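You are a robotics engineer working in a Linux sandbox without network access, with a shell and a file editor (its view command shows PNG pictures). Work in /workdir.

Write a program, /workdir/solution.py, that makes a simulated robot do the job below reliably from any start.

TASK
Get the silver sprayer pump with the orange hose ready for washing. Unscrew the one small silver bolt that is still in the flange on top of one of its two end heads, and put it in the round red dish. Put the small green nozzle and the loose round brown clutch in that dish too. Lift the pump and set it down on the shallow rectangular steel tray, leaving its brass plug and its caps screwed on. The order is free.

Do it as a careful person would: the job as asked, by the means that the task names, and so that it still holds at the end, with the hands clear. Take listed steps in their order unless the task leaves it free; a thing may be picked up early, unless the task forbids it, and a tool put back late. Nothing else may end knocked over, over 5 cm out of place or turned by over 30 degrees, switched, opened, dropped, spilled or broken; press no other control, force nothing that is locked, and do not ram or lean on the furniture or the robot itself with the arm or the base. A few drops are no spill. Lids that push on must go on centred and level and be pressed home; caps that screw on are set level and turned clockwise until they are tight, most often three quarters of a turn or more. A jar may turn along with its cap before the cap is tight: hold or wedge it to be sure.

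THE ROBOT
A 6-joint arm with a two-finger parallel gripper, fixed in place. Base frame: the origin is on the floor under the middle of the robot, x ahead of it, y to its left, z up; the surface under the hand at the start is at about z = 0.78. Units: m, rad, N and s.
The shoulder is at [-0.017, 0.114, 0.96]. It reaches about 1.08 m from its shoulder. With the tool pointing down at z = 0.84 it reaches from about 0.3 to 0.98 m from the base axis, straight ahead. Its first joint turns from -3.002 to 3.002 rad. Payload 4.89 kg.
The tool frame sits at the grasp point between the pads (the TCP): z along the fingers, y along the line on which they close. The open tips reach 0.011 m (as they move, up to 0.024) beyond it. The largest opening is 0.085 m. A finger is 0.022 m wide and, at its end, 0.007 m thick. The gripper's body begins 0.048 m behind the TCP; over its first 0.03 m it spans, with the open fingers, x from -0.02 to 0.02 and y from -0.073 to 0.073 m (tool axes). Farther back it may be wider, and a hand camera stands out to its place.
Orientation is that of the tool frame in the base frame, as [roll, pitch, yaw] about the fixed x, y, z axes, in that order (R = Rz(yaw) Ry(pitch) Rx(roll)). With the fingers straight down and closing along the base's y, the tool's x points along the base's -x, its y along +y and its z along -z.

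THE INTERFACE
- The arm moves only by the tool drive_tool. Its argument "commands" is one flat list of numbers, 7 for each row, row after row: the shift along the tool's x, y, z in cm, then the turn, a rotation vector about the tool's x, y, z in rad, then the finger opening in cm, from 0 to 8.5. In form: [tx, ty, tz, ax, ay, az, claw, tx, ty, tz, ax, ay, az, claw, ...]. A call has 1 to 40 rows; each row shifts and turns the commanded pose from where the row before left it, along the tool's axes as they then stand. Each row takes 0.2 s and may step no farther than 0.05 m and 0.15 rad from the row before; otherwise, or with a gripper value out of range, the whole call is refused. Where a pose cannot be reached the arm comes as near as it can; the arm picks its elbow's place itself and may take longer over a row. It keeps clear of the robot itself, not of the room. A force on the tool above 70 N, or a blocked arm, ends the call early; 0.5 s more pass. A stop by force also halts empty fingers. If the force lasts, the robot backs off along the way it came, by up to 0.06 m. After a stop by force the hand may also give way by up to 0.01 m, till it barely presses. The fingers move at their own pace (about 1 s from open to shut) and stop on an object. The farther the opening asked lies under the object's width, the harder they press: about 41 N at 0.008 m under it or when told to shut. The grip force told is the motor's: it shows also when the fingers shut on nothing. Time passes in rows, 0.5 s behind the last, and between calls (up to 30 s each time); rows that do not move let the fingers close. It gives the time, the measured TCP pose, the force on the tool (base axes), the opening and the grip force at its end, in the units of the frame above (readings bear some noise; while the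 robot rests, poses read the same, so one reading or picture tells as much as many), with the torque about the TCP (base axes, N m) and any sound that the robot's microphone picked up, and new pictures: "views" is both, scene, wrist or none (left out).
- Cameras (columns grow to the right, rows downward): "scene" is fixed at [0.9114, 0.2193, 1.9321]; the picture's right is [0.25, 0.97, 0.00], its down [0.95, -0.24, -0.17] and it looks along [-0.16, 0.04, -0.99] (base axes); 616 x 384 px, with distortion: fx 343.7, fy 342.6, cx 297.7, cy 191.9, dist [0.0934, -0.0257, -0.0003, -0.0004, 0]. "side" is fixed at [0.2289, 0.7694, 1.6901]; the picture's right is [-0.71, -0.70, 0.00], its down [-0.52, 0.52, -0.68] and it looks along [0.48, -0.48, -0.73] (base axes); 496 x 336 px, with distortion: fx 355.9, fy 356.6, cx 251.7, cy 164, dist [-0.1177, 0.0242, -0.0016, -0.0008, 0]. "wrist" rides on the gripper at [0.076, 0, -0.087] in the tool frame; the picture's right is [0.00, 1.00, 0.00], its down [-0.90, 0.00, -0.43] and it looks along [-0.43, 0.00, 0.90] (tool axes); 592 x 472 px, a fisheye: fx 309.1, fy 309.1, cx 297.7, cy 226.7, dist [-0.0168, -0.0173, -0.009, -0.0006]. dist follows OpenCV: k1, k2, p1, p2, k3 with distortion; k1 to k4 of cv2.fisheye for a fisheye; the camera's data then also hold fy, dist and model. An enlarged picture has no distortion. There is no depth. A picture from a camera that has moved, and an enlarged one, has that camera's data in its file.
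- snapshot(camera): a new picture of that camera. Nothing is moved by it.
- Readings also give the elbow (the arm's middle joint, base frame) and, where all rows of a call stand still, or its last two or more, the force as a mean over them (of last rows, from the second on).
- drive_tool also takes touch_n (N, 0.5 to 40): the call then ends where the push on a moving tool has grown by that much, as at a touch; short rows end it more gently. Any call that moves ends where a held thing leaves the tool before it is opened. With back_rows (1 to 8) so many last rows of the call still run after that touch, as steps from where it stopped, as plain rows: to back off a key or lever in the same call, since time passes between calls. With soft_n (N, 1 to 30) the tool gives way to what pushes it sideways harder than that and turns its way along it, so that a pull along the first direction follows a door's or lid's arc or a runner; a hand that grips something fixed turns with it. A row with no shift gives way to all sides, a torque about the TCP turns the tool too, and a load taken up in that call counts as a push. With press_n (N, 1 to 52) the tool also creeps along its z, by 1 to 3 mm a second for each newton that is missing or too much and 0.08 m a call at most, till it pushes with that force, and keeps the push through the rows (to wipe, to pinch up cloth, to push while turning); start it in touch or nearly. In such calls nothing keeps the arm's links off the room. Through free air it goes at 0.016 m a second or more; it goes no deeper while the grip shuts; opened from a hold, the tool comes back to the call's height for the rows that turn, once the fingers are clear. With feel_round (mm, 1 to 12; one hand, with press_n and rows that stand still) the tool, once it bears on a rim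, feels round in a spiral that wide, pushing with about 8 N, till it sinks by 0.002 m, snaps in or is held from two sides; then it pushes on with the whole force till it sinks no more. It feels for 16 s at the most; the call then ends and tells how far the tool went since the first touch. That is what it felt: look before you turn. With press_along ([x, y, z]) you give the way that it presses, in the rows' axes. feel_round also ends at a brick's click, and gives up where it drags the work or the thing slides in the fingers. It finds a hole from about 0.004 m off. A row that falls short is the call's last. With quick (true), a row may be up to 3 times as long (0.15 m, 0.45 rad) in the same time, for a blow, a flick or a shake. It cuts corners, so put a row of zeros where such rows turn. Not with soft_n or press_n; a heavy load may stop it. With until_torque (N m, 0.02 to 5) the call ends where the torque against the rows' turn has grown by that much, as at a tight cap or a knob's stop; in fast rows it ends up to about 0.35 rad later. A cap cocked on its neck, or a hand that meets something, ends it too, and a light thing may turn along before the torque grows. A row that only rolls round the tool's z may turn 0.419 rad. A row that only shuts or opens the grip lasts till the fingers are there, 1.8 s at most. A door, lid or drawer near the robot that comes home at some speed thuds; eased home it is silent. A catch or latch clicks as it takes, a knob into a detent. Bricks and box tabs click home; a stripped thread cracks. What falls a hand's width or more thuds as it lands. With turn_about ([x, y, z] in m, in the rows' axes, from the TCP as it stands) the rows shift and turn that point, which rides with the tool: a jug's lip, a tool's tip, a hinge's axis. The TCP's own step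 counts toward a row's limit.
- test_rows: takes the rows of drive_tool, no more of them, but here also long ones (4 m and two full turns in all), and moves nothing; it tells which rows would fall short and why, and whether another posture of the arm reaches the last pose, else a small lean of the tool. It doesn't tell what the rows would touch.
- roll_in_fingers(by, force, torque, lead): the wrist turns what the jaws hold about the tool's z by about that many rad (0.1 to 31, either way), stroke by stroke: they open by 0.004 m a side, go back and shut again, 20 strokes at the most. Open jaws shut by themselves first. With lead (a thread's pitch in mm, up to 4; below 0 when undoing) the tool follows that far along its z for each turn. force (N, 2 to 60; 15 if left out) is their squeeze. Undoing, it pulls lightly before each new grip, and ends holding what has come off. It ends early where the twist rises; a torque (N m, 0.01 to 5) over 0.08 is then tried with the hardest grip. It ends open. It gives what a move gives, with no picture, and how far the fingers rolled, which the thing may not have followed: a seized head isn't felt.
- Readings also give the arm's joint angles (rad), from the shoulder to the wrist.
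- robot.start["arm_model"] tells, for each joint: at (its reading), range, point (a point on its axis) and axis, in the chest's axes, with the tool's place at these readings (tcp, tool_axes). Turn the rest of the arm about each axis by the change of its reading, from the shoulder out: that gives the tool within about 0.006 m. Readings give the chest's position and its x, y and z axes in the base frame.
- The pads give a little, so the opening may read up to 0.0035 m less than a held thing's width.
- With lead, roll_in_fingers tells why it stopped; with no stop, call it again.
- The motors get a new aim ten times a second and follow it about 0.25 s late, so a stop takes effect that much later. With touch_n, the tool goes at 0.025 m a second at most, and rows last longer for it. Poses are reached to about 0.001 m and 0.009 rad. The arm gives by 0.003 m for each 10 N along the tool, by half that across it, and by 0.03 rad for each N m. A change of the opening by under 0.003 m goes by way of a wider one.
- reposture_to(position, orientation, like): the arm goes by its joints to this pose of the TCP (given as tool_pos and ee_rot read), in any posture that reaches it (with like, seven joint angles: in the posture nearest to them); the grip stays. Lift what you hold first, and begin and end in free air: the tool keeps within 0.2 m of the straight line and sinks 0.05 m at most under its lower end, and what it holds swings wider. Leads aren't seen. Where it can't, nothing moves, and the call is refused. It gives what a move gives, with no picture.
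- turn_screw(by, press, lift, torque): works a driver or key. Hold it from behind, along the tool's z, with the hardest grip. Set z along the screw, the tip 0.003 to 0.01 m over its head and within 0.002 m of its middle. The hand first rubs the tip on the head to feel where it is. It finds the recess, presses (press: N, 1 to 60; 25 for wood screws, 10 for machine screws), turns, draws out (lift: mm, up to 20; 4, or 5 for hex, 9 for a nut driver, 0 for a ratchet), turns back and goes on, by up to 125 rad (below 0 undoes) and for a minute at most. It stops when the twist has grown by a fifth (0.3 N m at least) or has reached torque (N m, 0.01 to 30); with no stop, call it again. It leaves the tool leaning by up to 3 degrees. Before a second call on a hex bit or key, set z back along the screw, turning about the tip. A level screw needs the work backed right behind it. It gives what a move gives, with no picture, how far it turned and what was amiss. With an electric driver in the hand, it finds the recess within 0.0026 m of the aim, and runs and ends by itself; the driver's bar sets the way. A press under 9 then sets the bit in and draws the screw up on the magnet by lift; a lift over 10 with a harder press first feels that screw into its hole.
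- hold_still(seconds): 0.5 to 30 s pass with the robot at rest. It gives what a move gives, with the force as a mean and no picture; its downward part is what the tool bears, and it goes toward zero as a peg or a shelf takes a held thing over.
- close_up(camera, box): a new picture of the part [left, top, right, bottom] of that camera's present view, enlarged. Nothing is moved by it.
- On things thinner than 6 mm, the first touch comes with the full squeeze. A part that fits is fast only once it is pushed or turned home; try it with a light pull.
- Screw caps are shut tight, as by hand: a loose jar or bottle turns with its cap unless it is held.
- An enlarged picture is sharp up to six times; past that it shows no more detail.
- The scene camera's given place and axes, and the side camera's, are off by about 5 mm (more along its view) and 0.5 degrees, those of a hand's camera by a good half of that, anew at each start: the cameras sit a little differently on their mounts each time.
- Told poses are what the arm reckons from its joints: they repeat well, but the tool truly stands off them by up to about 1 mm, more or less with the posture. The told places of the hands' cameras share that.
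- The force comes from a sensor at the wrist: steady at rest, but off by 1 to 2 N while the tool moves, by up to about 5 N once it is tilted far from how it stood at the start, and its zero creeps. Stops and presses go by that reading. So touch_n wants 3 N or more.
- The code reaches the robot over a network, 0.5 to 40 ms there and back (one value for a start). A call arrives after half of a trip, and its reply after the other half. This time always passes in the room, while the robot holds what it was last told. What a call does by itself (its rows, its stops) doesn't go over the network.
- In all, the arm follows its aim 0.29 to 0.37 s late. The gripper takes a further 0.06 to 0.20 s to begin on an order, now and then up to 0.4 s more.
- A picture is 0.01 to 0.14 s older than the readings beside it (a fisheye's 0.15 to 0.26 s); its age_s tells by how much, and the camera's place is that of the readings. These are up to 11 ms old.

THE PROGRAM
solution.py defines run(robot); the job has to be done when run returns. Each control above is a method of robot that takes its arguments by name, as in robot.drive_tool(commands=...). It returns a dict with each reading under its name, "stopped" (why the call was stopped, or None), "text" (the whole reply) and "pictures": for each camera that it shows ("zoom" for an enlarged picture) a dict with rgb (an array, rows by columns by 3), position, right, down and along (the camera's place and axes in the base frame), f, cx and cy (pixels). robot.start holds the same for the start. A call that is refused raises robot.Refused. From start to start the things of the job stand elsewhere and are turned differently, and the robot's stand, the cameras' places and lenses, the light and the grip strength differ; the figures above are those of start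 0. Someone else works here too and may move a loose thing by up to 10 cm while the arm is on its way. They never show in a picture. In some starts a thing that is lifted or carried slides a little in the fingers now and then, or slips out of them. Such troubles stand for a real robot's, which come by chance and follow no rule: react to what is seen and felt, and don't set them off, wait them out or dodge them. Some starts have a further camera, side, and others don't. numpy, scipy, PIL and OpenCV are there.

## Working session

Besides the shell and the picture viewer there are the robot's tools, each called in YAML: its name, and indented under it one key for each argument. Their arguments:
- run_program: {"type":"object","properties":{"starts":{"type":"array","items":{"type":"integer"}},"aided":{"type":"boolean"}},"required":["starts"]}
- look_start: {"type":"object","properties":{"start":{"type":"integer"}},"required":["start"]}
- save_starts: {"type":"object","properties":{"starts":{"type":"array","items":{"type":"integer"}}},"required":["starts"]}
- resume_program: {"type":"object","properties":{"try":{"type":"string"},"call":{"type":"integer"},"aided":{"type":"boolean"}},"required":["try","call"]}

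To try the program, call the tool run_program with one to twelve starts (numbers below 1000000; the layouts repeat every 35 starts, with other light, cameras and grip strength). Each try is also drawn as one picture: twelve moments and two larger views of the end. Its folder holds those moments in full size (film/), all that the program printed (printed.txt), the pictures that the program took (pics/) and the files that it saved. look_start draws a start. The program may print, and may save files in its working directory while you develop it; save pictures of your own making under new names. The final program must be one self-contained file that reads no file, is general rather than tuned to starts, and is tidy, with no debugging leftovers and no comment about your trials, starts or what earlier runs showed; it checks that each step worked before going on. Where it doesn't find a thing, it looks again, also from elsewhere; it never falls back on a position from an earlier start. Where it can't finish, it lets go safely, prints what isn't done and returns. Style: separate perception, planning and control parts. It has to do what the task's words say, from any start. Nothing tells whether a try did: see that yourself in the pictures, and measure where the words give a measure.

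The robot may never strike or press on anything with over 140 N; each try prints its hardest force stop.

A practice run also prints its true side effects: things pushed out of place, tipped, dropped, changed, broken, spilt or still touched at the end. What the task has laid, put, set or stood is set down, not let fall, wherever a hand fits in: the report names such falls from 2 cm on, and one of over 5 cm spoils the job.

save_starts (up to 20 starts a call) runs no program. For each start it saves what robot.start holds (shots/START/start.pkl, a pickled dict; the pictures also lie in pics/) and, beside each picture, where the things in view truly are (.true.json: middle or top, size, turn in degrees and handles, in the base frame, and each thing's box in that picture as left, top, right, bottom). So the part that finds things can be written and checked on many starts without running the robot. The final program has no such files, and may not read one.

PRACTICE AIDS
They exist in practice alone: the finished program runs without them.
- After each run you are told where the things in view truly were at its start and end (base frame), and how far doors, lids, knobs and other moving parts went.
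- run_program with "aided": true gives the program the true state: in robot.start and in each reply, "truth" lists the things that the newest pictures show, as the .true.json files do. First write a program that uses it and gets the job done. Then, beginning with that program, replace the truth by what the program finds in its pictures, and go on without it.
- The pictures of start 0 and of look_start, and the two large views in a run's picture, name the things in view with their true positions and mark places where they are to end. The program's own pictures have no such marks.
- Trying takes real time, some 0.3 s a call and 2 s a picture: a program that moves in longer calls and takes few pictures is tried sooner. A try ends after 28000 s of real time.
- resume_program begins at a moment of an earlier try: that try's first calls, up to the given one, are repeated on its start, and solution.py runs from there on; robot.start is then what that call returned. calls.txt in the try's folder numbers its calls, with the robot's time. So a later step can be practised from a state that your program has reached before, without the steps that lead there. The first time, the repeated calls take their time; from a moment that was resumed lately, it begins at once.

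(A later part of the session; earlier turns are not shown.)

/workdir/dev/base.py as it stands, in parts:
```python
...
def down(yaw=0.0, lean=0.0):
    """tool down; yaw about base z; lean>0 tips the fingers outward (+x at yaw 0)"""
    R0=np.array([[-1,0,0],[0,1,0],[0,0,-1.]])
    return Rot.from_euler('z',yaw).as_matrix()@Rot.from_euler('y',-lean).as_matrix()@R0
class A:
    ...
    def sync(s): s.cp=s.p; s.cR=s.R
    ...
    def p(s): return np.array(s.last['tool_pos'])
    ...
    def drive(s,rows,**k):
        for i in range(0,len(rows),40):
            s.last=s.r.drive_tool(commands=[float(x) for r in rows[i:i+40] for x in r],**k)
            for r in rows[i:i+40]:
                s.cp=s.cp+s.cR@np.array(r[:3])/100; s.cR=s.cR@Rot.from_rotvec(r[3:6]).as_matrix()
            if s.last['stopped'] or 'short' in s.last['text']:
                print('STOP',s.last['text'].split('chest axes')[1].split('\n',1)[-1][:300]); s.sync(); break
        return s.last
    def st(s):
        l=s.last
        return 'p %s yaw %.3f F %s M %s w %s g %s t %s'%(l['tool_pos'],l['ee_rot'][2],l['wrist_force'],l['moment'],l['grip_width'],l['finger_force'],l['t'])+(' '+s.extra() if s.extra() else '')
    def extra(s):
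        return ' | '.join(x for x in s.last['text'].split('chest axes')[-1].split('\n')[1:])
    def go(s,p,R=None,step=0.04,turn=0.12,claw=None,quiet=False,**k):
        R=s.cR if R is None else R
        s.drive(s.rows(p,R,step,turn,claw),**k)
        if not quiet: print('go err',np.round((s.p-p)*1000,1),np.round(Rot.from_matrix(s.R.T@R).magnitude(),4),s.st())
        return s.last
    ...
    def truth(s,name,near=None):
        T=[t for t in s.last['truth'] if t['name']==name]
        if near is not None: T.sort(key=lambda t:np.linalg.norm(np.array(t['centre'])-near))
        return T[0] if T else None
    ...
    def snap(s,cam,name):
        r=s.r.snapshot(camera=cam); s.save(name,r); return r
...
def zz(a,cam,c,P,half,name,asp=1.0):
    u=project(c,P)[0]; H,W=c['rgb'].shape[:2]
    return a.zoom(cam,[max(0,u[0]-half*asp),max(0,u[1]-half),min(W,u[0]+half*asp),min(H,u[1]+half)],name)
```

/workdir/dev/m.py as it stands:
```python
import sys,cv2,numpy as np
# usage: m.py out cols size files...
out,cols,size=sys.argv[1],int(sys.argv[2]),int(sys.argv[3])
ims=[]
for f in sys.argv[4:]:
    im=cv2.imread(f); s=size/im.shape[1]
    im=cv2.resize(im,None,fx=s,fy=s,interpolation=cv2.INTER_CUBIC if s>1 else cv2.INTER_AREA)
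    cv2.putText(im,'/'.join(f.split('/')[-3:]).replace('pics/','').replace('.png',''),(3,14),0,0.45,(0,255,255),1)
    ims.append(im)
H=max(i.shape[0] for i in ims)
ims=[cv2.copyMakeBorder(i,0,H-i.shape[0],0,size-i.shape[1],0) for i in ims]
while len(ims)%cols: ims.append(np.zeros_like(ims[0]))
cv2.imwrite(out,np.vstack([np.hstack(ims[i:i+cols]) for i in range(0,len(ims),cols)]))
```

run_program:
  starts: [0]
  aided: true

```text
start 0: the program ran to its end; ended at 84 s after 19 calls; force stops 0; side effects: pump was dragged, not carried; picture: runs/006_start0/film.png
truly, at the start (base frame, m): red tank lid middle [0.989, 0.058, 0.794], turned 54.0 degrees; sprayer pump middle [0.77, 0.525, 0.825], turned -82.0 degrees; steel parts tray middle [0.45, 0.28, 0.791], turned -90.0 degrees; loose clutch middle [0.646, 0.37, 0.785], turned -90.0 degrees; short T-spanner middle [0.544, 0.56, 0.786], turned 18.0 degrees; clutch drum middle [0.693, 0.514, 0.825], turned to 0.0 degrees (shut 0.0, open 360.0); clutch rotor middle [0.425, 0.725, 0.84], turned to -0.0 degrees (shut 0.0, open 360.0); stripped engine middle [0.451, 0.747, 0.844], turned -90.0 degrees
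truly, at the end (base frame, m): red tank lid middle [0.989, 0.058, 0.794], turned 54.0 degrees; sprayer pump middle [0.72, 0.419, 0.826], turned -39.0 degrees; steel parts tray middle [0.45, 0.28, 0.791], turned -90.0 degrees; loose clutch middle [0.626, 0.347, 0.785], turned -102.0 degrees; head bolt middle [0.851, 0.386, 0.847], turned 124.0 degrees; drain plug middle [0.756, 0.459, 0.865], turned -39.0 degrees; grease cup middle [0.789, 0.353, 0.829], turned 141.0 degrees; oil cap middle [0.776, 0.487, 0.828], turned -39.0 degrees; 10 mm spanner middle [0.723, 0.369, 0.783], turned -86.0 degrees; chain sprocket middle [0.81, 0.568, 0.782], turned -90.0 degrees; clutch drum middle [0.672, 0.359, 0.827], turned to 0.0 degrees (shut 0.0, open 360.0); grease cup middle [0.643, 0.472, 0.839], turned 141.0 degrees; stop wire middle [1.027, 0.332, 0.785]; air filter cover middle [0.811, 0.627, 0.791], turned -100.0 degrees; thin rusty nut middle [0.827, 0.637, 0.789], turned -90.0 degrees; primer bulb middle [1.07, 0.349, 0.873], slid to -0.0 (shut 0.0, open 0.006)
truly, parts that move: clutch drum turns from 0 (shut) to 360 (open) degrees: 0 at the start, 0 to 0 on the way, 0 at the end; clutch rotor turns from 0 (shut) to 360 (open) degrees: -0 at the start, -0 to -0 on the way, -0 at the end; primer bulb slides from 0 (shut) to 6 (open) mm: -0 at the start, -0 to -0 on the way, -0 at the end; choke lever turns from 0 (shut) to 60 (open) degrees: 0 at the start, 0 to 0 on the way, 0 at the end; starter handle slides from 0 (shut) to 450 (open) mm: -0 at the start, -0 to -0 on the way, -0 at the end

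go err [ 0.  -0.3 -0.5] 0.0041 p [0.8432, 0.4128, 0.8807] yaw 2.758 F [-0.9, -0.7, 0.2] M [0.1, -0.13, 0.01] w 0.0181 g 0.1 t 6.5
   {'name': 'head bolt', 'centre': [0.843, 0.413, 0.853], 'size': [0.012, 0.01, 0.017], 'yaw': -82.0, 'tilt': 0, 'foot_top_z': [0.844, 0.861]} {'name': 'sprayer pump', 'centre': [0.77, 0.525, 0.825], 'size': [0.294, 0.178, 0.09], 'yaw': -82.0, 'tilt': 0, 'foot_top_z': [0.78, 0.87], 'handles': [[0.813, 0.473, 0.825], [0.797, 0.588, 0.825]]}
p [0.8434, 0.4133, 0.8809] yaw -2.527 F [-0.1, 0.3, -0.2] M [-0.04, -0.01, 0.01] w 0.016 g 0.1 t 22.1 fingers rolled: -0.995 | strokes: 2
   {'name': 'head bolt', 'centre': [0.843, 0.413, 0.853], 'size': [0.012, 0.01, 0.017], 'yaw': -27.0, 'tilt': 0, 'foot_top_z': [0.844, 0.862]} {'name': 'sprayer pump', 'centre': [0.77, 0.525, 0.825], 'size': [0.294, 0.178, 0.09], 'yaw': -82.0, 'tilt': 0, 'foot_top_z': [0.78, 0.87], 'handles': [[0.813, 0.473, 0.825], [0.797, 0.587, 0.825]]}
p [0.8455, 0.4236, 0.8719] yaw 0.265 F [0.2, 0.1, -0.3] M [-0.01, 0.03, 0.0] w 0.0 g 33.5 t 78.8 fingers rolled: -1.92 | strokes: 4 | stopped: the grip shut on nothing
   {'name': 'head bolt', 'centre': [0.851, 0.386, 0.847], 'size': [0.012, 0.01, 0.017], 'yaw': 124.0, 'tilt': 3, 'foot_top_z': [0.838, 0.856]} {'name': 'sprayer pump', 'centre': [0.72, 0.419, 0.826], 'size': [0.294, 0.178, 0.09], 'yaw': -39.0, 'tilt': 3, 'foot_top_z': [0.772, 0.88], 'handles': [[0.788, 0.41, 0.822], [0.699, 0.484, 0.828]]}
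p [0.8455, 0.4236, 0.8719] yaw 0.265 F [0.1, -0.4, -0.2] M [0.05, 0.01, 0.0] w 0.0 g 33.5 t 81.2 fingers rolled: 0.0 | strokes: 0 | stopped: the jaws are shut, and hold nothing
   {'name': 'head bolt', 'centre': [0.851, 0.386, 0.847], 'size': [0.012, 0.01, 0.017], 'yaw': 124.0, 'tilt': 3, 'foot_top_z': [0.838, 0.856]} {'name': 'sprayer pump', 'centre': [0.72, 0.419, 0.826], 'size': [0.294, 0.178, 0.09], 'yaw': -39.0, 'tilt': 3, 'foot_top_z': [0.772, 0.88], 'handles': [[0.788, 0.41, 0.822], [0.699, 0.484, 0.828]]}
p [0.8455, 0.4236, 0.8719] yaw 0.265 F [0.2, -0.4, 0.1] M [0.06, 0.03, 0.0] w 0.0 g 33.2 t 83.5 fingers rolled: 0.0 | strokes: 0 | stopped: the jaws are shut, and hold nothing
   {'name': 'head bolt', 'centre': [0.851, 0.386, 0.847], 'size': [0.012, 0.01, 0.017], 'yaw': 124.0, 'tilt': 3, 'foot_top_z': [0.838, 0.856]} {'name': 'sprayer pump', 'centre': [0.72, 0.419, 0.826], 'size': [0.294, 0.178, 0.09], 'yaw': -39.0, 'tilt': 3, 'foot_top_z': [0.772, 0.88], 'handles': [[0.788, 0.41, 0.822], [0.699, 0.484, 0.828]]}
```

```bash
cd /workdir; D=$(ls -d runs/* | tail -1); cat $D/printed.txt | cut -c1-420; python3 dev/m.py v/a.png 3 450 $D/pics/*zoom.png
```

```text
go err [-0.2 -0.4  0.1] 0.0047 p [0.843, 0.4127, 0.9501] yaw 2.758 F [0.1, 1.4, 0.5] M [-0.23, 0.0, 0.0] w 0.0181 g 0.1 t 3.1
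go err [ 0.  -0.3  0.4] 0.0047 p [0.8432, 0.4128, 0.9004] yaw 2.758 F [-0.3, 0.3, -0.2] M [-0.04, -0.05, 0.01] w 0.0181 g 0.1 t 4.3
   {'name': 'head bolt', 'centre': [0.843, 0.413, 0.853], 'size': [0.012, 0.01, 0.017], 'yaw': -82.0, 'tilt': 0, 'foot_top_z': [0.844, 0.861]} {'name': 'sprayer pump', 'centre': [0.77, 0.525, 0.825], 'size': [0.294, 0.178, 0.09], 'yaw': -82.0, 'tilt': 0, 'foot_top_z': [0.78, 0.87], 'handles': [[0.813, 0.473, 0.825], [0.797, 0.588, 0.825]]}
go err [ 0.  -0.3 -0.5] 0.0041 p [0.8432, 0.4128, 0.8807] yaw 2.758 F [-0.9, -0.7, 0.2] M [0.1, -0.13, 0.01] w 0.0181 g 0.1 t 6.5
   {'name': 'head bolt', 'centre': [0.843, 0.413, 0.853], 'size': [0.012, 0.01, 0.017], 'yaw': -82.0, 'tilt': 0, 'foot_top_z': [0.844, 0.861]} {'name': 'sprayer pump', 'centre': [0.77, 0.525, 0.825], 'size': [0.294, 0.178, 0.09], 'yaw': -82.0, 'tilt': 0, 'foot_top_z': [0.78, 0.87], 'handles': [[0.813, 0.473, 0.825], [0.797, 0.588, 0.825]]}
p [0.8434, 0.4133, 0.8809] yaw -2.527 F [-0.1, 0.3, -0.2] M [-0.04, -0.01, 0.01] w 0.016 g 0.1 t 22.1 fingers rolled: -0.995 | strokes: 2
   {'name': 'head bolt', 'centre': [0.843, 0.413, 0.853], 'size': [0.012, 0.01, 0.017], 'yaw': -27.0, 'tilt': 0, 'foot_top_z': [0.844, 0.862]} {'name': 'sprayer pump', 'centre': [0.77, 0.525, 0.825], 'size': [0.294, 0.178, 0.09], 'yaw': -82.0, 'tilt': 0, 'foot_top_z': [0.78, 0.87], 'handles': [[0.813, 0.473, 0.825], [0.797, 0.587, 0.825]]}
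p [0.8455, 0.4236, 0.8719] yaw 0.265 F [0.2, 0.1, -0.3] M [-0.01, 0.03, 0.0] w 0.0 g 33.5 t 78.8 fingers rolled: -1.92 | strokes: 4 | stopped: the grip shut on nothing
   {'name': 'head bolt', 'centre': [0.851, 0.386, 0.847], 'size': [0.012, 0.01, 0.017], 'yaw': 124.0, 'tilt': 3, 'foot_top_z': [0.838, 0.856]} {'name': 'sprayer pump', 'centre': [0.72, 0.419, 0.826], 'size': [0.294, 0.178, 0.09], 'yaw': -39.0, 'tilt': 3, 'foot_top_z': [0.772, 0.88], 'handles': [[0.788, 0.41, 0.822], [0.699, 0.484, 0.828]]}
p [0.8455, 0.4236, 0.8719] yaw 0.265 F [0.1, -0.4, -0.2] M [0.05, 0.01, 0.0] w 0.0 g 33.5 t 81.2 fingers rolled: 0.0 | strokes: 0 | stopped: the jaws are shut, and hold nothing
   {'name': 'head bolt', 'centre': [0.851, 0.386, 0.847], 'size': [0.012, 0.01, 0.017], 'yaw': 124.0, 'tilt': 3, 'foot_top_z': [0.838, 0.856]} {'name': 'sprayer pump', 'centre': [0.72, 0.419, 0.826], 'size': [0.294, 0.178, 0.09], 'yaw': -39.0, 'tilt': 3, 'foot_top_z': [0.772, 0.88], 'handles': [[0.788, 0.41, 0.822], [0.699, 0.484, 0.828]]}
p [0.8455, 0.4236, 0.8719] yaw 0.265 F [0.2, -0.4, 0.1] M [0.06, 0.03, 0.0] w 0.0 g 33.2 t 83.5 fingers rolled: 0.0 | strokes: 0 | stopped: the jaws are shut, and hold nothing
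   {'name': 'head bolt', 'centre': [0.851, 0.386, 0.847], 'size': [0.012, 0.01, 0.017], 'yaw': 124.0, 'tilt': 3, 'foot_top_z': [0.838, 0.856]} {'name': 'sprayer pump', 'centre': [0.72, 0.419, 0.826], 'size': [0.294, 0.178, 0.09], 'yaw': -39.0, 'tilt': 3, 'foot_top_z': [0.772, 0.88], 'handles': [[0.788, 0.41, 0.822], [0.699, 0.484, 0.828]]}
```

View /workdir/v/a.png

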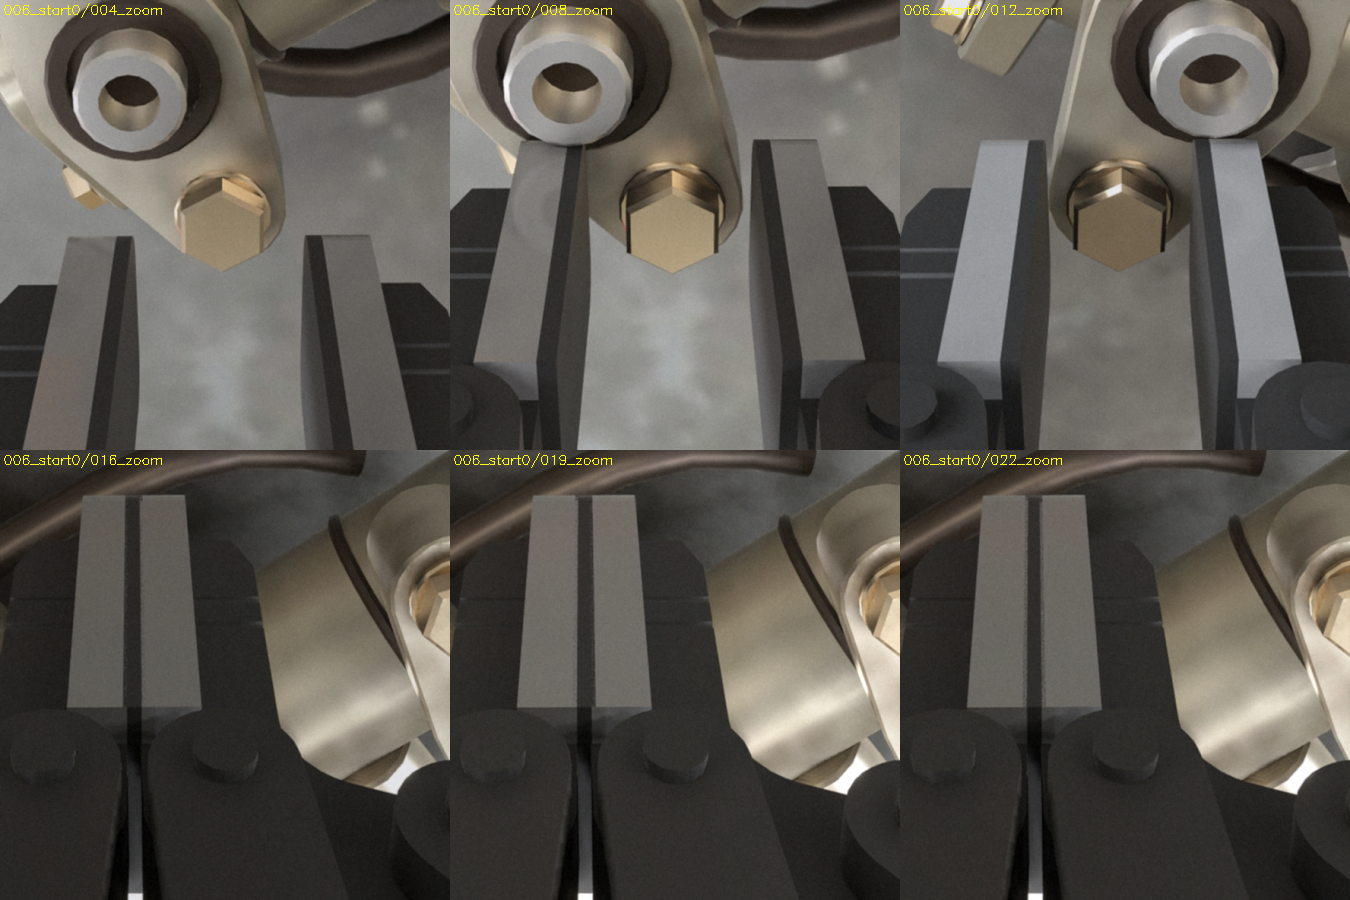

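```bash
cd /workdir; cat > dev/e5.py <<'E'
Z=np.array([0,0,1.])
def run(robot):
    a=A(robot)
    O=np.array([0.805,0.5305,0]);u=np.array([0.990,0.139,0]);v=np.array([-0.139,0.990,0])
    B=O+u*0.0215-v*0.1216
    def tr():
        b=a.truth('head bolt',B+Z*0.85);p=a.truth('sprayer pump')
        return 'bolt %s %s %s %s pump %s %s %s'%(b['centre'],b['yaw'],b['tilt'],b['foot_top_z'],p['centre'],p['yaw'],p['tilt'])
    def look(n):
        r=a.snap('wrist','s'); a.last=dict(a.last,truth=r['truth'])
        zz(a,'wrist',r['pictures']['wrist'],B+Z*0.858,55,'z')
        print('  ',tr())
    off=0.004
    def pose(th,z):
        R=down(0.14+th); return B+Z*z-R[:,0]*off,R
    def arc(t0,t1,z0,z1,claw):
        rows=[];p,R=pose(t0,z0); p=a.cp;R=a.cR
        for f in np.linspace(0,1,9)[1:]:
            q,S=pose(t0+(t1-t0)*f,z0+(z1-z0)*f); rows+=a.rows(q,S,turn=0.15,claw=claw,p0=p,R0=R); p,R=q,S
        return rows
    h=np.pi/6
    a.go(*pose(-h,0.95),claw=1.7)
    a.go(*pose(-h,0.90)); look(0)
    z=0.8812
    a.go(*pose(-h,z),step=0.003); look(1)
    still=lambda n:[[0,0,0,0,0,0,a.claw]]*n
    for i in range(75):
        a.claw=0.5; a.drive(still(1)); s1='w %.4f g %.1f F %s'%(a.last['grip_width'],a.last['finger_force'],a.last['wrist_force'])
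        a.drive(arc(-h,h,z,z+0.001/6,0.5)+still(3)); z+=0.001/6; s2='w %.4f F %s M %s'%(a.last['grip_width'],a.last['wrist_force'],a.last['moment'][2])
        z0=a.p[2]
        a.drive([[0,0,-0.12,0,0,0,0.5]]+still(4)); s3='F %s dz %.1f'%(a.last['wrist_force'],(a.p[2]-z0)*1000)
        print(i,s1,'|',s2,'|',s3,'|',tr(),a.last['t'],a.extra()[:80] if 'allow' not in a.extra() else '')
        if i%12==11: look(i)
        a.drive([[0,0,0.12,0,0,0,0.5],[0,0,0,0,0,0,1.7]])
        a.drive(arc(h,-h,z,z,1.7))
        b=a.truth('head bolt',B+Z*0.85)
        if b['tilt']>10 or np.linalg.norm(np.array(b['centre'][:2])-B[:2])>0.005: break
    look(9)
E
cat dev/base.py dev/e5.py > solution.py
```

```text
(no output)
```

run_program:
  starts: [0]
  aided: true

```text
start 0: the program ran to its end; ended at 182 s after 101 calls; force stops 0; side effects: none; picture: runs/007_start0/film.png
truly, at the start (base frame, m): red tank lid middle [0.989, 0.058, 0.794], turned 54.0 degrees; sprayer pump middle [0.77, 0.525, 0.825], turned -82.0 degrees; steel parts tray middle [0.45, 0.28, 0.791], turned -90.0 degrees; loose clutch middle [0.646, 0.37, 0.785], turned -90.0 degrees; short T-spanner middle [0.544, 0.56, 0.786], turned 18.0 degrees; clutch drum middle [0.693, 0.514, 0.825], turned to 0.0 degrees (shut 0.0, open 360.0); clutch rotor middle [0.425, 0.725, 0.84], turned to -0.0 degrees (shut 0.0, open 360.0); stripped engine middle [0.451, 0.747, 0.844], turned -90.0 degrees
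truly, at the end (base frame, m): green nozzle middle [0.644, 0.41, 0.784], turned -158.0 degrees; red tank lid middle [0.989, 0.058, 0.794], turned 54.0 degrees; sprayer pump middle [0.771, 0.524, 0.825], turned -80.0 degrees; steel parts tray middle [0.45, 0.28, 0.791], turned -90.0 degrees; loose clutch middle [0.646, 0.37, 0.785], turned -90.0 degrees; head bolt middle [0.848, 0.415, 0.853], turned -80.0 degrees; grease cup middle [0.78, 0.43, 0.833], turned 100.0 degrees; drain plug middle [0.824, 0.533, 0.865], turned -80.0 degrees; oil cap middle [0.858, 0.539, 0.829], turned -80.0 degrees; 10 mm spanner middle [0.729, 0.382, 0.783], turned -92.0 degrees; chain sprocket middle [0.81, 0.568, 0.782], turned -90.0 degrees; clutch drum middle [0.695, 0.511, 0.825], turned to -0.0 degrees (shut 0.0, open 360.0); stop wire middle [1.027, 0.332, 0.785]; primer bulb middle [1.07, 0.349, 0.873], slid to -0.0 (shut 0.0, open 0.006); grease cup middle [0.748, 0.615, 0.833], turned 100.0 degrees; air filter cover middle [0.811, 0.628, 0.791], turned -100.0 degrees
truly, parts that move: clutch drum turns from 0 (shut) to 360 (open) degrees: 0 at the start, 0 to 0 on the way, -0 at the end; clutch rotor turns from 0 (shut) to 360 (open) degrees: -0 at the start, -0 to -0 on the way, -0 at the end; primer bulb slides from 0 (shut) to 6 (open) mm: -0 at the start, -0 to -0 on the way, -0 at the end; choke lever turns from 0 (shut) to 60 (open) degrees: 0 at the start, 0 to 0 on the way, 0 at the end; starter handle slides from 0 (shut) to 450 (open) mm: -0 at the start, -0 to -0 on the way, -0 at the end
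 M -0.06 | F [-1.6, 3.0, -0.9] dz 0.0 | bolt [0.844, 0.414, 0.853] -82.0 0 [0.844, 0.862] pump [0.77, 0.525, 0.825] -82.0 0 71.0 
7 w 0.0101 g 18.8 F [-0.7, -2.5, -0.5] | w 0.0101 F [-2.5, 2.1, 0.0] M -0.05 | F [-1.4, 1.9, -1.7] dz 0.0 | bolt [0.844, 0.414, 0.853] -81.0 0 [0.844, 0.862] pump [0.77, 0.525, 0.825] -81.0 0 80.7 
8 w 0.0101 g 19.2 F [-1.2, -1.6, -0.2] | w 0.0101 F [-2.0, 4.1, 0.0] M -0.07 | F [0.0, 4.3, -2.0] dz 0.0 | bolt [0.844, 0.414, 0.853] -81.0 0 [0.844, 0.862] pump [0.77, 0.525, 0.825] -81.0 0 90.3 
9 w 0.0101 g 19.2 F [-0.3, -1.9, 0.2] | w 0.0101 F [-2.8, 4.9, 0.3] M -0.06 | F [-0.5, 4.5, -1.7] dz 0.0 | bolt [0.845, 0.414, 0.853] -81.0 0 [0.844, 0.862] pump [0.77, 0.525, 0.825] -81.0 0 100.1 
10 w 0.0101 g 20.0 F [-1.1, -1.7, 0.0] | w 0.0101 F [-2.1, 5.0, -0.6] M -0.08 | F [-0.3, 5.3, -2.5] dz 0.1 | bolt [0.845, 0.414, 0.853] -81.0 0 [0.844, 0.862] pump [0.77, 0.525, 0.825] -81.0 0 109.9 
11 w 0.0101 g 18.9 F [-1.4, -1.9, -0.6] | w 0.0101 F [-3.7, 3.9, -1.2] M -0.03 | F [-4.1, 4.9, -2.6] dz 0.0 | bolt [0.845, 0.414, 0.853] -81.0 0 [0.844, 0.862] pump [0.77, 0.525, 0.825] -81.0 0 119.5 
   bolt [0.845, 0.414, 0.853] -81.0 0 [0.844, 0.862] pump [0.77, 0.525, 0.825] -81.0 0
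12 w 0.0101 g 19.7 F [-1.4, -1.7, -0.4] | w 0.0101 F [-3.7, 5.5, -0.3] M -0.08 | F [-3.2, 4.8, -1.9] dz 0.0 | bolt [0.846, 0.414, 0.853] -81.0 0 [0.844, 0.862] pump [0.77, 0.525, 0.825] -81.0 0 129.2 
13 w 0.0101 g 19.0 F [-1.1, -1.5, 0.4] | w 0.0101 F [-2.4, 6.4, -0.2] M -0.07 | F [-3.6, 5.3, -1.3] dz 0.0 | bolt [0.846, 0.414, 0.853] -81.0 0 [0.844, 0.862] pump [0.77, 0.525, 0.825] -81.0 0 138.9 
14 w 0.0101 g 19.8 F [-1.7, -1.5, 0.4] | w 0.0101 F [-1.3, 6.0, 0.3] M -0.06 | F [-2.9, 5.1, -0.6] dz 0.0 | bolt [0.846, 0.414, 0.853] -81.0 0 [0.844, 0.862] pump [0.771, 0.524, 0.825] -81.0 0 148.9 
15 w 0.0101 g 18.7 F [-1.0, -1.3, 0.6] | w 0.0101 F [-3.6, 4.9, 0.7] M -0.07 | F [-3.0, 5.2, -0.8] dz 0.0 | bolt [0.847, 0.414, 0.853] -81.0 0 [0.844, 0.861] pump [0.771, 0.524, 0.825] -81.0 0 158.5 
16 w 0.0101 g 19.6 F [-0.6, -1.6, 0.1] | w 0.0101 F [-1.8, 6.3, 0.1] M -0.05 | F [-3.1, 5.6, -1.0] dz 0.0 | bolt [0.847, 0.414, 0.853] -81.0 0 [0.844, 0.862] pump [0.771, 0.524, 0.825] -81.0 0 168.1 
17 w 0.0101 g 19.3 F [-0.7, -1.9, 0.1] | w 0.0101 F [-3.6, 6.7, 0.2] M -0.06 | F [-4.0, 5.8, -1.6] dz 0.0 | bolt [0.848, 0.415, 0.853] -80.0 0 [0.844, 0.862] pump [0.771, 0.524, 0.825] -80.0 0 178.2 
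   bolt [0.848, 0.415, 0.853] -80.0 0 [0.844, 0.861] pump [0.771, 0.524, 0.825] -80.0 0
```

```bash
cd /workdir; D=$(ls -d runs/* | tail -1); cat $D/printed.txt | cut -c1-300; python3 dev/m.py v/a.png 5 330 $D/pics/*zoom.png
```

```text
go err [ 0.3 -0.7  0.1] 0.0057 p [0.8472, 0.4109, 0.9501] yaw 2.756 F [0.0, 0.6, 0.6] M [-0.09, 0.0, 0.0] w 0.0172 g 0.1 t 3.2
go err [ 0.1 -0.6  0.4] 0.0042 p [0.847, 0.411, 0.9004] yaw 2.757 F [-0.4, 0.7, -0.5] M [-0.09, -0.05, 0.0] w 0.0172 g 0.1 t 4.4
   bolt [0.843, 0.413, 0.853] -82.0 0 [0.844, 0.861] pump [0.77, 0.525, 0.825] -82.0 0
go err [-0.1 -0.6 -0.1] 0.0048 p [0.8468, 0.411, 0.8811] yaw 2.757 F [-0.8, 0.0, 0.2] M [0.01, -0.11, 0.01] w 0.0172 g 0.1 t 6.6
   bolt [0.843, 0.413, 0.853] -82.0 0 [0.844, 0.861] pump [0.77, 0.525, 0.825] -82.0 0
0 w 0.0101 g 19.5 F [-0.6, 1.1, -0.2] | w 0.0101 F [-1.0, 2.2, 0.4] M -0.05 | F [-1.1, -0.2, -2.6] dz 0.0 | bolt [0.843, 0.413, 0.853] -82.0 0 [0.844, 0.862] pump [0.77, 0.525, 0.825] -82.0 0 12.7 
1 w 0.0101 g 19.2 F [-0.1, 0.1, 0.2] | w 0.0101 F [-1.8, 1.9, 0.1] M -0.04 | F [1.1, 4.2, -2.0] dz 0.0 | bolt [0.843, 0.413, 0.853] -82.0 0 [0.844, 0.862] pump [0.77, 0.525, 0.825] -82.0 0 22.3 
2 w 0.0101 g 19.5 F [-0.4, -1.6, -0.3] | w 0.0101 F [-0.9, 2.6, -0.5] M -0.05 | F [-2.5, 3.4, -2.0] dz 0.0 | bolt [0.843, 0.413, 0.853] -82.0 0 [0.844, 0.862] pump [0.77, 0.525, 0.825] -82.0 0 32.1 
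3 w 0.0101 g 19.6 F [0.5, -1.9, 0.6] | w 0.0101 F [-1.7, 2.1, 0.2] M -0.06 | F [-2.0, 3.0, -1.5] dz 0.0 | bolt [0.843, 0.413, 0.853] -82.0 0 [0.844, 0.862] pump [0.77, 0.525, 0.825] -82.0 0 41.8 
4 w 0.0101 g 19.3 F [-0.2, -0.4, 0.0] | w 0.0101 F [-0.1, 4.3, -0.3] M -0.04 | F [-1.4, 2.9, -1.7] dz 0.0 | bolt [0.843, 0.413, 0.853] -82.0 0 [0.844, 0.862] pump [0.77, 0.525, 0.825] -82.0 0 51.4 
5 w 0.0101 g 19.7 F [-0.3, -1.1, -0.1] | w 0.0101 F [-1.4, 2.8, -0.1] M -0.07 | F [-1.8, 3.2, -1.7] dz 0.0 | bolt [0.844, 0.413, 0.853] -82.0 0 [0.844, 0.862] pump [0.77, 0.525, 0.825] -82.0 0 61.2 
6 w 0.0101 g 19.3 F [-0.6, -1.4, 0.2] | w 0.0101 F [-1.3, 3.4, 0.3] M -0.06 | F [-1.6, 3.0, -0.9] dz 0.0 | bolt [0.844, 0.414, 0.853] -82.0 0 [0.844, 0.862] pump [0.77, 0.525, 0.825] -82.0 0 71.0 
7 w 0.0101 g 18.8 F [-0.7, -2.5, -0.5] | w 0.0101 F [-2.5, 2.1, 0.0] M -0.05 | F [-1.4, 1.9, -1.7] dz 0.0 | bolt [0.844, 0.414, 0.853] -81.0 0 [0.844, 0.862] pump [0.77, 0.525, 0.825] -81.0 0 80.7 
8 w 0.0101 g 19.2 F [-1.2, -1.6, -0.2] | w 0.0101 F [-2.0, 4.1, 0.0] M -0.07 | F [0.0, 4.3, -2.0] dz 0.0 | bolt [0.844, 0.414, 0.853] -81.0 0 [0.844, 0.862] pump [0.77, 0.525, 0.825] -81.0 0 90.3 
9 w 0.0101 g 19.2 F [-0.3, -1.9, 0.2] | w 0.0101 F [-2.8, 4.9, 0.3] M -0.06 | F [-0.5, 4.5, -1.7] dz 0.0 | bolt [0.845, 0.414, 0.853] -81.0 0 [0.844, 0.862] pump [0.77, 0.525, 0.825] -81.0 0 100.1 
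10 w 0.0101 g 20.0 F [-1.1, -1.7, 0.0] | w 0.0101 F [-2.1, 5.0, -0.6] M -0.08 | F [-0.3, 5.3, -2.5] dz 0.1 | bolt [0.845, 0.414, 0.853] -81.0 0 [0.844, 0.862] pump [0.77, 0.525, 0.825] -81.0 0 109.9 
11 w 0.0101 g 18.9 F [-1.4, -1.9, -0.6] | w 0.0101 F [-3.7, 3.9, -1.2] M -0.03 | F [-4.1, 4.9, -2.6] dz 0.0 | bolt [0.845, 0.414, 0.853] -81.0 0 [0.844, 0.862] pump [0.77, 0.525, 0.825] -81.0 0 119.5 
   bolt [0.845, 0.414, 0.853] -81.0 0 [0.844, 0.862] pump [0.77, 0.525, 0.825] -81.0 0
12 w 0.0101 g 19.7 F [-1.4, -1.7, -0.4] | w 0.0101 F [-3.7, 5.5, -0.3] M -0.08 | F [-3.2, 4.8, -1.9] dz 0.0 | bolt [0.846, 0.414, 0.853] -81.0 0 [0.844, 0.862] pump [0.77, 0.525, 0.825] -81.0 0 129.2 
13 w 0.0101 g 19.0 F [-1.1, -1.5, 0.4] | w 0.0101 F [-2.4, 6.4, -0.2] M -0.07 | F [-3.6, 5.3, -1.3] dz 0.0 | bolt [0.846, 0.414, 0.853] -81.0 0 [0.844, 0.862] pump [0.77, 0.525, 0.825] -81.0 0 138.9 
14 w 0.0101 g 19.8 F [-1.7, -1.5, 0.4] | w 0.0101 F [-1.3, 6.0, 0.3] M -0.06 | F [-2.9, 5.1, -0.6] dz 0.0 | bolt [0.846, 0.414, 0.853] -81.0 0 [0.844, 0.862] pump [0.771, 0.524, 0.825] -81.0 0 148.9 
15 w 0.0101 g 18.7 F [-1.0, -1.3, 0.6] | w 0.0101 F [-3.6, 4.9, 0.7] M -0.07 | F [-3.0, 5.2, -0.8] dz 0.0 | bolt [0.847, 0.414, 0.853] -81.0 0 [0.844, 0.861] pump [0.771, 0.524, 0.825] -81.0 0 158.5 
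16 w 0.0101 g 19.6 F [-0.6, -1.6, 0.1] | w 0.0101 F [-1.8, 6.3, 0.1] M -0.05 | F [-3.1, 5.6, -1.0] dz 0.0 | bolt [0.847, 0.414, 0.853] -81.0 0 [0.844, 0.862] pump [0.771, 0.524, 0.825] -81.0 0 168.1 
17 w 0.0101 g 19.3 F [-0.7, -1.9, 0.1] | w 0.0101 F [-3.6, 6.7, 0.2] M -0.06 | F [-4.0, 5.8, -1.6] dz 0.0 | bolt [0.848, 0.415, 0.853] -80.0 0 [0.844, 0.862] pump [0.771, 0.524, 0.825] -80.0 0 178.2 
   bolt [0.848, 0.415, 0.853] -80.0 0 [0.844, 0.861] pump [0.771, 0.524, 0.825] -80.0 0
```

View /workdir/v/a.png

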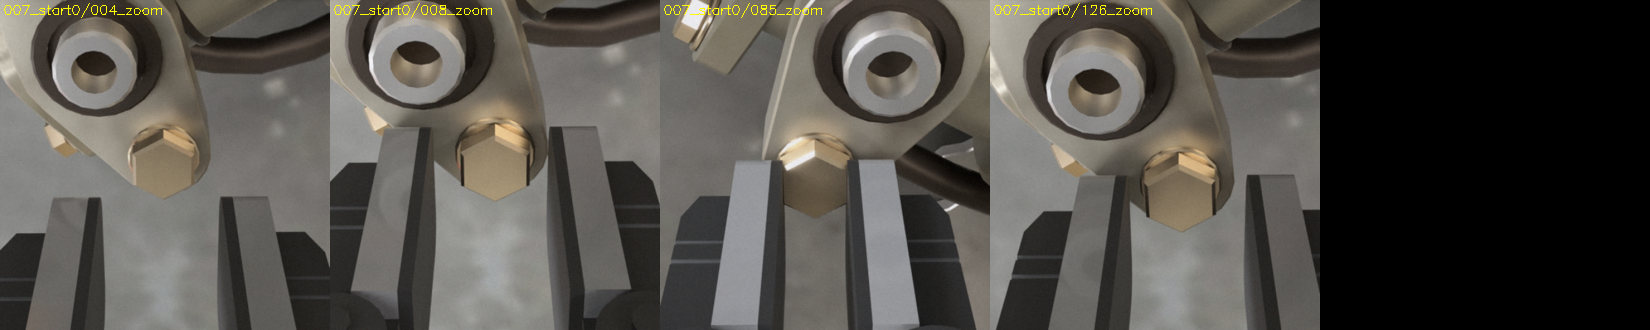

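```bash
cd /workdir; python3 - <<'E'
s=open('dev/e5.py').read()
a=s.index('    for i in range(75):')
s=s[:a]+'''    for i in range(3):
        a.claw=0.0; a.drive(still(1)); print('closed',a.st()[:150])
        rows=arc(-h,h,z,z+0.001/6,0.0); z+=0.001/6
        for k in range(8 if i!=1 else 1):
            a.drive((rows[k:k+1] if i!=1 else rows)+still(2)); print('  ',a.st()[:130],tr()[:50])
        a.drive([[0,0,0,0,0,0,1.7]])
        a.drive(arc(h,-h,z,z,1.7))
    for i in range(2):
        a.last=robot.roll_in_fingers(by=-0.5,force=30,lead=-1); a.sync(); print(a.st(),tr())
    look(9)
'''
s=s.replace("off=0.004","off=0.002")
open('dev/e6.py','w').write(s)
E
cat dev/base.py dev/e6.py > solution.py
```

```text
(no output)
```

run_program:
  starts: [0]
  aided: true

```text
start 0: the program ran to its end; ended at 58 s after 37 calls; force stops 0; side effects: none; picture: runs/008_start0/film.png
truly, at the start (base frame, m): red tank lid middle [0.989, 0.058, 0.794], turned 54.0 degrees; sprayer pump middle [0.77, 0.525, 0.825], turned -82.0 degrees; steel parts tray middle [0.45, 0.28, 0.791], turned -90.0 degrees; loose clutch middle [0.646, 0.37, 0.785], turned -90.0 degrees; short T-spanner middle [0.544, 0.56, 0.786], turned 18.0 degrees; clutch drum middle [0.693, 0.514, 0.825], turned to 0.0 degrees (shut 0.0, open 360.0); clutch rotor middle [0.425, 0.725, 0.84], turned to -0.0 degrees (shut 0.0, open 360.0); stripped engine middle [0.451, 0.747, 0.844], turned -90.0 degrees
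truly, at the end (base frame, m): green nozzle middle [0.644, 0.41, 0.784], turned -158.0 degrees; red tank lid middle [0.989, 0.058, 0.794], turned 54.0 degrees; sprayer pump middle [0.77, 0.525, 0.825], turned -82.0 degrees; steel parts tray middle [0.45, 0.28, 0.791], turned -90.0 degrees; loose clutch middle [0.646, 0.37, 0.785], turned -90.0 degrees; head bolt middle [0.843, 0.413, 0.853], turned 155.0 degrees; grease cup middle [0.775, 0.431, 0.833], turned 98.0 degrees; drain plug middle [0.822, 0.533, 0.865], turned -82.0 degrees; oil cap middle [0.857, 0.537, 0.829], turned -82.0 degrees; 10 mm spanner middle [0.729, 0.382, 0.783], turned -92.0 degrees; chain sprocket middle [0.81, 0.568, 0.782], turned -90.0 degrees; clutch drum middle [0.693, 0.514, 0.825], turned to 0.0 degrees (shut 0.0, open 360.0); stop wire middle [1.027, 0.332, 0.785]; grease cup middle [0.749, 0.617, 0.833], turned 98.0 degrees; primer bulb middle [1.07, 0.349, 0.873], slid to -0.0 (shut 0.0, open 0.006); air filter cover middle [0.811, 0.628, 0.791], turned -100.0 degrees
truly, parts that move: clutch drum turns from 0 (shut) to 360 (open) degrees: 0 at the start, 0 to 0 on the way, 0 at the end; clutch rotor turns from 0 (shut) to 360 (open) degrees: -0 at the start, -0 to -0 on the way, -0 at the end; primer bulb slides from 0 (shut) to 6 (open) mm: -0 at the start, -0 to -0 on the way, -0 at the end; choke lever turns from 0 (shut) to 60 (open) degrees: 0 at the start, 0 to 0 on the way, 0 at the end; starter handle slides from 0 (shut) to 450 (open) mm: -0 at the start, -0 to -0 on the way, -0 at the end
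3, 0.853] -39.0 0 [0.844, 0.862] 
   p [0.8448, 0.414, 0.8814] yaw -2.611 F [-0.9, 0.7, 0.1] M [0.09, -0.06, -0.01] w 0.0101 g 40.6 t 17.2 bolt [0.843, 0.413, 0.853] -31.0 0 [0.844, 0.862] 
   p [0.8447, 0.4142, 0.8814] yaw -2.480 F [-0.2, 0.0, 0.4] M [-0.05, -0.01, 0.0] w 0.0101 g 41.4 t 18.5 bolt [0.843, 0.413, 0.853] -24.0 0 [0.844, 0.862] 
closed p [0.845, 0.4121, 0.8815] yaw 2.759 F [-0.5, -1.0, -0.3] M [-0.09, -0.03, 0.02] w 0.0101 g 41.0 t 24.0
   p [0.8449, 0.4147, 0.8813] yaw -2.480 F [-0.8, -0.6, -0.2] M [0.13, -0.06, 0.0] w 0.0101 g 40.5 t 26.7 bolt [0.843, 0.413, 0.853] 37.0 0 [0.844, 0.862] p
closed p [0.8454, 0.4123, 0.8813] yaw 2.759 F [-0.3, -0.1, -0.1] M [0.01, -0.05, 0.01] w 0.0101 g 41.0 t 31.7
   p [0.8455, 0.4125, 0.8813] yaw 2.887 F [0.1, 1.1, -0.2] M [0.01, -0.06, 0.01] w 0.0101 g 40.3 t 33.0 bolt [0.843, 0.413, 0.853] 44.0 0 [0.844, 0.862] p
   p [0.8455, 0.4128, 0.8813] yaw 3.016 F [0.0, 0.9, 0.3] M [0.05, -0.04, -0.01] w 0.0101 g 40.4 t 34.3 bolt [0.843, 0.413, 0.853] 52.0 0 [0.844, 0.862] p
   p [0.8455, 0.4131, 0.8813] yaw -3.135 F [0.4, 1.2, -0.2] M [0.02, 0.0, -0.02] w 0.0101 g 40.8 t 35.6 bolt [0.843, 0.413, 0.853] 59.0 0 [0.844, 0.862] p
   p [0.8456, 0.4133, 0.8815] yaw -3.006 F [0.4, 1.6, 0.1] M [-0.02, 0.04, -0.01] w 0.0101 g 41.3 t 37.0 bolt [0.843, 0.413, 0.853] 67.0 0 [0.844, 0.862] p
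   p [0.8456, 0.4136, 0.8815] yaw -2.871 F [-1.0, 1.5, -0.3] M [-0.04, -0.13, -0.01] w 0.0101 g 40.5 t 38.3 bolt [0.843, 0.413, 0.853] 75.0 0 [0.845, 0.862] p
   p [0.845, 0.4139, 0.8814] yaw -2.740 F [0.0, 1.5, 0.3] M [0.01, 0.02, 0.0] w 0.0101 g 40.9 t 39.6 bolt [0.843, 0.413, 0.853] 82.0 0 [0.845, 0.862] p
   p [0.8449, 0.4141, 0.8814] yaw -2.608 F [-0.4, 1.8, -0.3] M [-0.06, -0.03, -0.01] w 0.0101 g 40.5 t 40.9 bolt [0.843, 0.413, 0.853] 90.0 0 [0.845, 0.862] p
   p [0.8448, 0.4144, 0.8814] yaw -2.477 F [-0.3, 0.2, 0.1] M [0.06, -0.04, -0.01] w 0.0101 g 41.2 t 42.3 bolt [0.843, 0.413, 0.853] 97.0 0 [0.845, 0.862] p
p [0.8457, 0.4122, 0.8816] yaw -3.024 F [-0.6, 0.4, -0.3] M [-0.06, -0.07, 0.0] w 0.016 g 0.2 t 52.0 fingers rolled: -0.506 | strokes: 1 bolt [0.843, 0.413, 0.853] 126.0 0 [0.845, 0.862] pump [0.77, 0.525, 0.825] -82.0 0
p [0.8452, 0.4135, 0.8818] yaw -2.527 F [-0.3, 0.2, -0.1] M [-0.03, -0.06, 0.0] w 0.016 g 0.0 t 58.3 fingers rolled: -0.506 | strokes: 1 bolt [0.843, 0.413, 0.853] 155.0 0 [0.845, 0.862] pump [0.77, 0.525, 0.825] -82.0 0
   bolt [0.843, 0.413, 0.853] 155.0 0 [0.845, 0.862] pump [0.77, 0.525, 0.825] -82.0 0
```

```bash
cd /workdir; D=$(ls -d runs/* | tail -1); cat $D/printed.txt | cut -c1-300 | head -22
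```

```text
go err [-0.1 -0.2 -0.1] 0.0041 p [0.8449, 0.4122, 0.9499] yaw 2.758 F [-0.5, 0.8, 0.6] M [-0.14, -0.08, 0.0] w 0.0172 g 0.1 t 3.1
go err [-0.  -0.2  0. ] 0.0041 p [0.845, 0.4122, 0.9] yaw 2.758 F [-0.4, 0.4, -0.4] M [-0.06, -0.06, 0.01] w 0.0172 g 0.1 t 4.3
   bolt [0.843, 0.413, 0.853] -82.0 0 [0.844, 0.861] pump [0.77, 0.525, 0.825] -82.0 0
go err [-0.1 -0.2  0. ] 0.0041 p [0.8449, 0.4122, 0.8812] yaw 2.758 F [-0.7, -0.7, 0.2] M [0.1, -0.1, 0.01] w 0.0172 g 0.1 t 6.5
   bolt [0.843, 0.413, 0.853] -82.0 0 [0.844, 0.861] pump [0.77, 0.525, 0.825] -82.0 0
closed p [0.845, 0.4123, 0.8813] yaw 2.758 F [-0.5, 0.3, 0.1] M [0.05, -0.12, 0.01] w 0.0101 g 40.8 t 7.9
   p [0.8452, 0.4125, 0.8813] yaw 2.881 F [-0.2, 0.9, -0.3] M [0.01, -0.12, -0.27] w 0.0105 g 40.7 t 9.3 bolt [0.843, 0.413, 0.853] -79.0 0 [0.844, 0.862] 
   p [0.8452, 0.4126, 0.8814] yaw 3.014 F [-0.8, 0.9, 0.9] M [-0.08, -0.13, -0.19] w 0.0105 g 41.3 t 10.6 bolt [0.843, 0.413, 0.853] -72.0 0 [0.844, 0.862] 
   p [0.8452, 0.413, 0.8814] yaw -3.136 F [-0.2, 0.5, -0.2] M [-0.02, -0.03, -0.16] w 0.0105 g 40.8 t 11.9 bolt [0.843, 0.413, 0.853] -64.0 0 [0.844, 0.862] 
   p [0.8451, 0.4135, 0.8814] yaw -3.000 F [-0.5, 0.8, 0.2] M [-0.03, -0.03, -0.03] w 0.0105 g 40.4 t 13.2 bolt [0.843, 0.413, 0.853] -56.0 0 [0.844, 0.862] 
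   p [0.845, 0.4137, 0.8815] yaw -2.875 F [0.4, 0.8, -0.1] M [0.07, 0.1, -0.02] w 0.0101 g 41.1 t 14.6 bolt [0.843, 0.413, 0.853] -47.0 0 [0.844, 0.862] 
   p [0.845, 0.414, 0.8815] yaw -2.740 F [-0.7, 0.2, -0.4] M [0.11, -0.07, 0.0] w 0.0101 g 41.1 t 15.9 bolt [0.843, 0.413, 0.853] -39.0 0 [0.844, 0.862] 
   p [0.8448, 0.414, 0.8814] yaw -2.611 F [-0.9, 0.7, 0.1] M [0.09, -0.06, -0.01] w 0.0101 g 40.6 t 17.2 bolt [0.843, 0.413, 0.853] -31.0 0 [0.844, 0.862] 
   p [0.8447, 0.4142, 0.8814] yaw -2.480 F [-0.2, 0.0, 0.4] M [-0.05, -0.01, 0.0] w 0.0101 g 41.4 t 18.5 bolt [0.843, 0.413, 0.853] -24.0 0 [0.844, 0.862] 
closed p [0.845, 0.4121, 0.8815] yaw 2.759 F [-0.5, -1.0, -0.3] M [-0.09, -0.03, 0.02] w 0.0101 g 41.0 t 24.0
   p [0.8449, 0.4147, 0.8813] yaw -2.480 F [-0.8, -0.6, -0.2] M [0.13, -0.06, 0.0] w 0.0101 g 40.5 t 26.7 bolt [0.843, 0.413, 0.853] 37.0 0 [0.844, 0.862] p
closed p [0.8454, 0.4123, 0.8813] yaw 2.759 F [-0.3, -0.1, -0.1] M [0.01, -0.05, 0.01] w 0.0101 g 41.0 t 31.7
   p [0.8455, 0.4125, 0.8813] yaw 2.887 F [0.1, 1.1, -0.2] M [0.01, -0.06, 0.01] w 0.0101 g 40.3 t 33.0 bolt [0.843, 0.413, 0.853] 44.0 0 [0.844, 0.862] p
   p [0.8455, 0.4128, 0.8813] yaw 3.016 F [0.0, 0.9, 0.3] M [0.05, -0.04, -0.01] w 0.0101 g 40.4 t 34.3 bolt [0.843, 0.413, 0.853] 52.0 0 [0.844, 0.862] p
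   p [0.8455, 0.4131, 0.8813] yaw -3.135 F [0.4, 1.2, -0.2] M [0.02, 0.0, -0.02] w 0.0101 g 40.8 t 35.6 bolt [0.843, 0.413, 0.853] 59.0 0 [0.844, 0.862] p
   p [0.8456, 0.4133, 0.8815] yaw -3.006 F [0.4, 1.6, 0.1] M [-0.02, 0.04, -0.01] w 0.0101 g 41.3 t 37.0 bolt [0.843, 0.413, 0.853] 67.0 0 [0.844, 0.862] p
   p [0.8456, 0.4136, 0.8815] yaw -2.871 F [-1.0, 1.5, -0.3] M [-0.04, -0.13, -0.01] w 0.0101 g 40.5 t 38.3 bolt [0.843, 0.413, 0.853] 75.0 0 [0.845, 0.862] p
```

```bash
cd /workdir; python3 - <<'E'
s=open('dev/e5.py').read()
a=s.index('    for i in range(75):')
s=s[:a]+'''    def call(rows,**k):
        a.last=robot.drive_tool(commands=[float(x) for r in rows for x in r],turn_about=[off,0,0],**k)
        if a.last['stopped']: print(a.last['stopped'])
    S=lambda c,n=1:[[0,0,0,0,0,0,c]]*n
    T=lambda c,s:[[0,0,0,0,0,s*np.pi/9,c]]*3
    pull=0.15
    for i in range(75):
        rows=[]
        if i: rows+=[[0,0,pull-0.1/6,0,0,0,0]]+S(0)+S(1.6)+T(1.6,1)+S(1.6)
        rows+=S(0)+T(0,-1)+[[0,0,-pull,0,0,0,0]]+S(0,4)
        call(rows)
        print(i,a.st()[:125],tr())
        b=a.truth('head bolt',B+Z*0.85)
        if i%12==11: look(i)
        if b['tilt']>10 or np.linalg.norm(np.array(b['centre'][:2])-B[:2])>0.005: break
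    look(9)
'''
s=s.replace("off=0.004","off=0.003")
open('dev/e6.py','w').write(s)
E
cat dev/base.py dev/e6.py > solution.py
```

```text
(no output)
```

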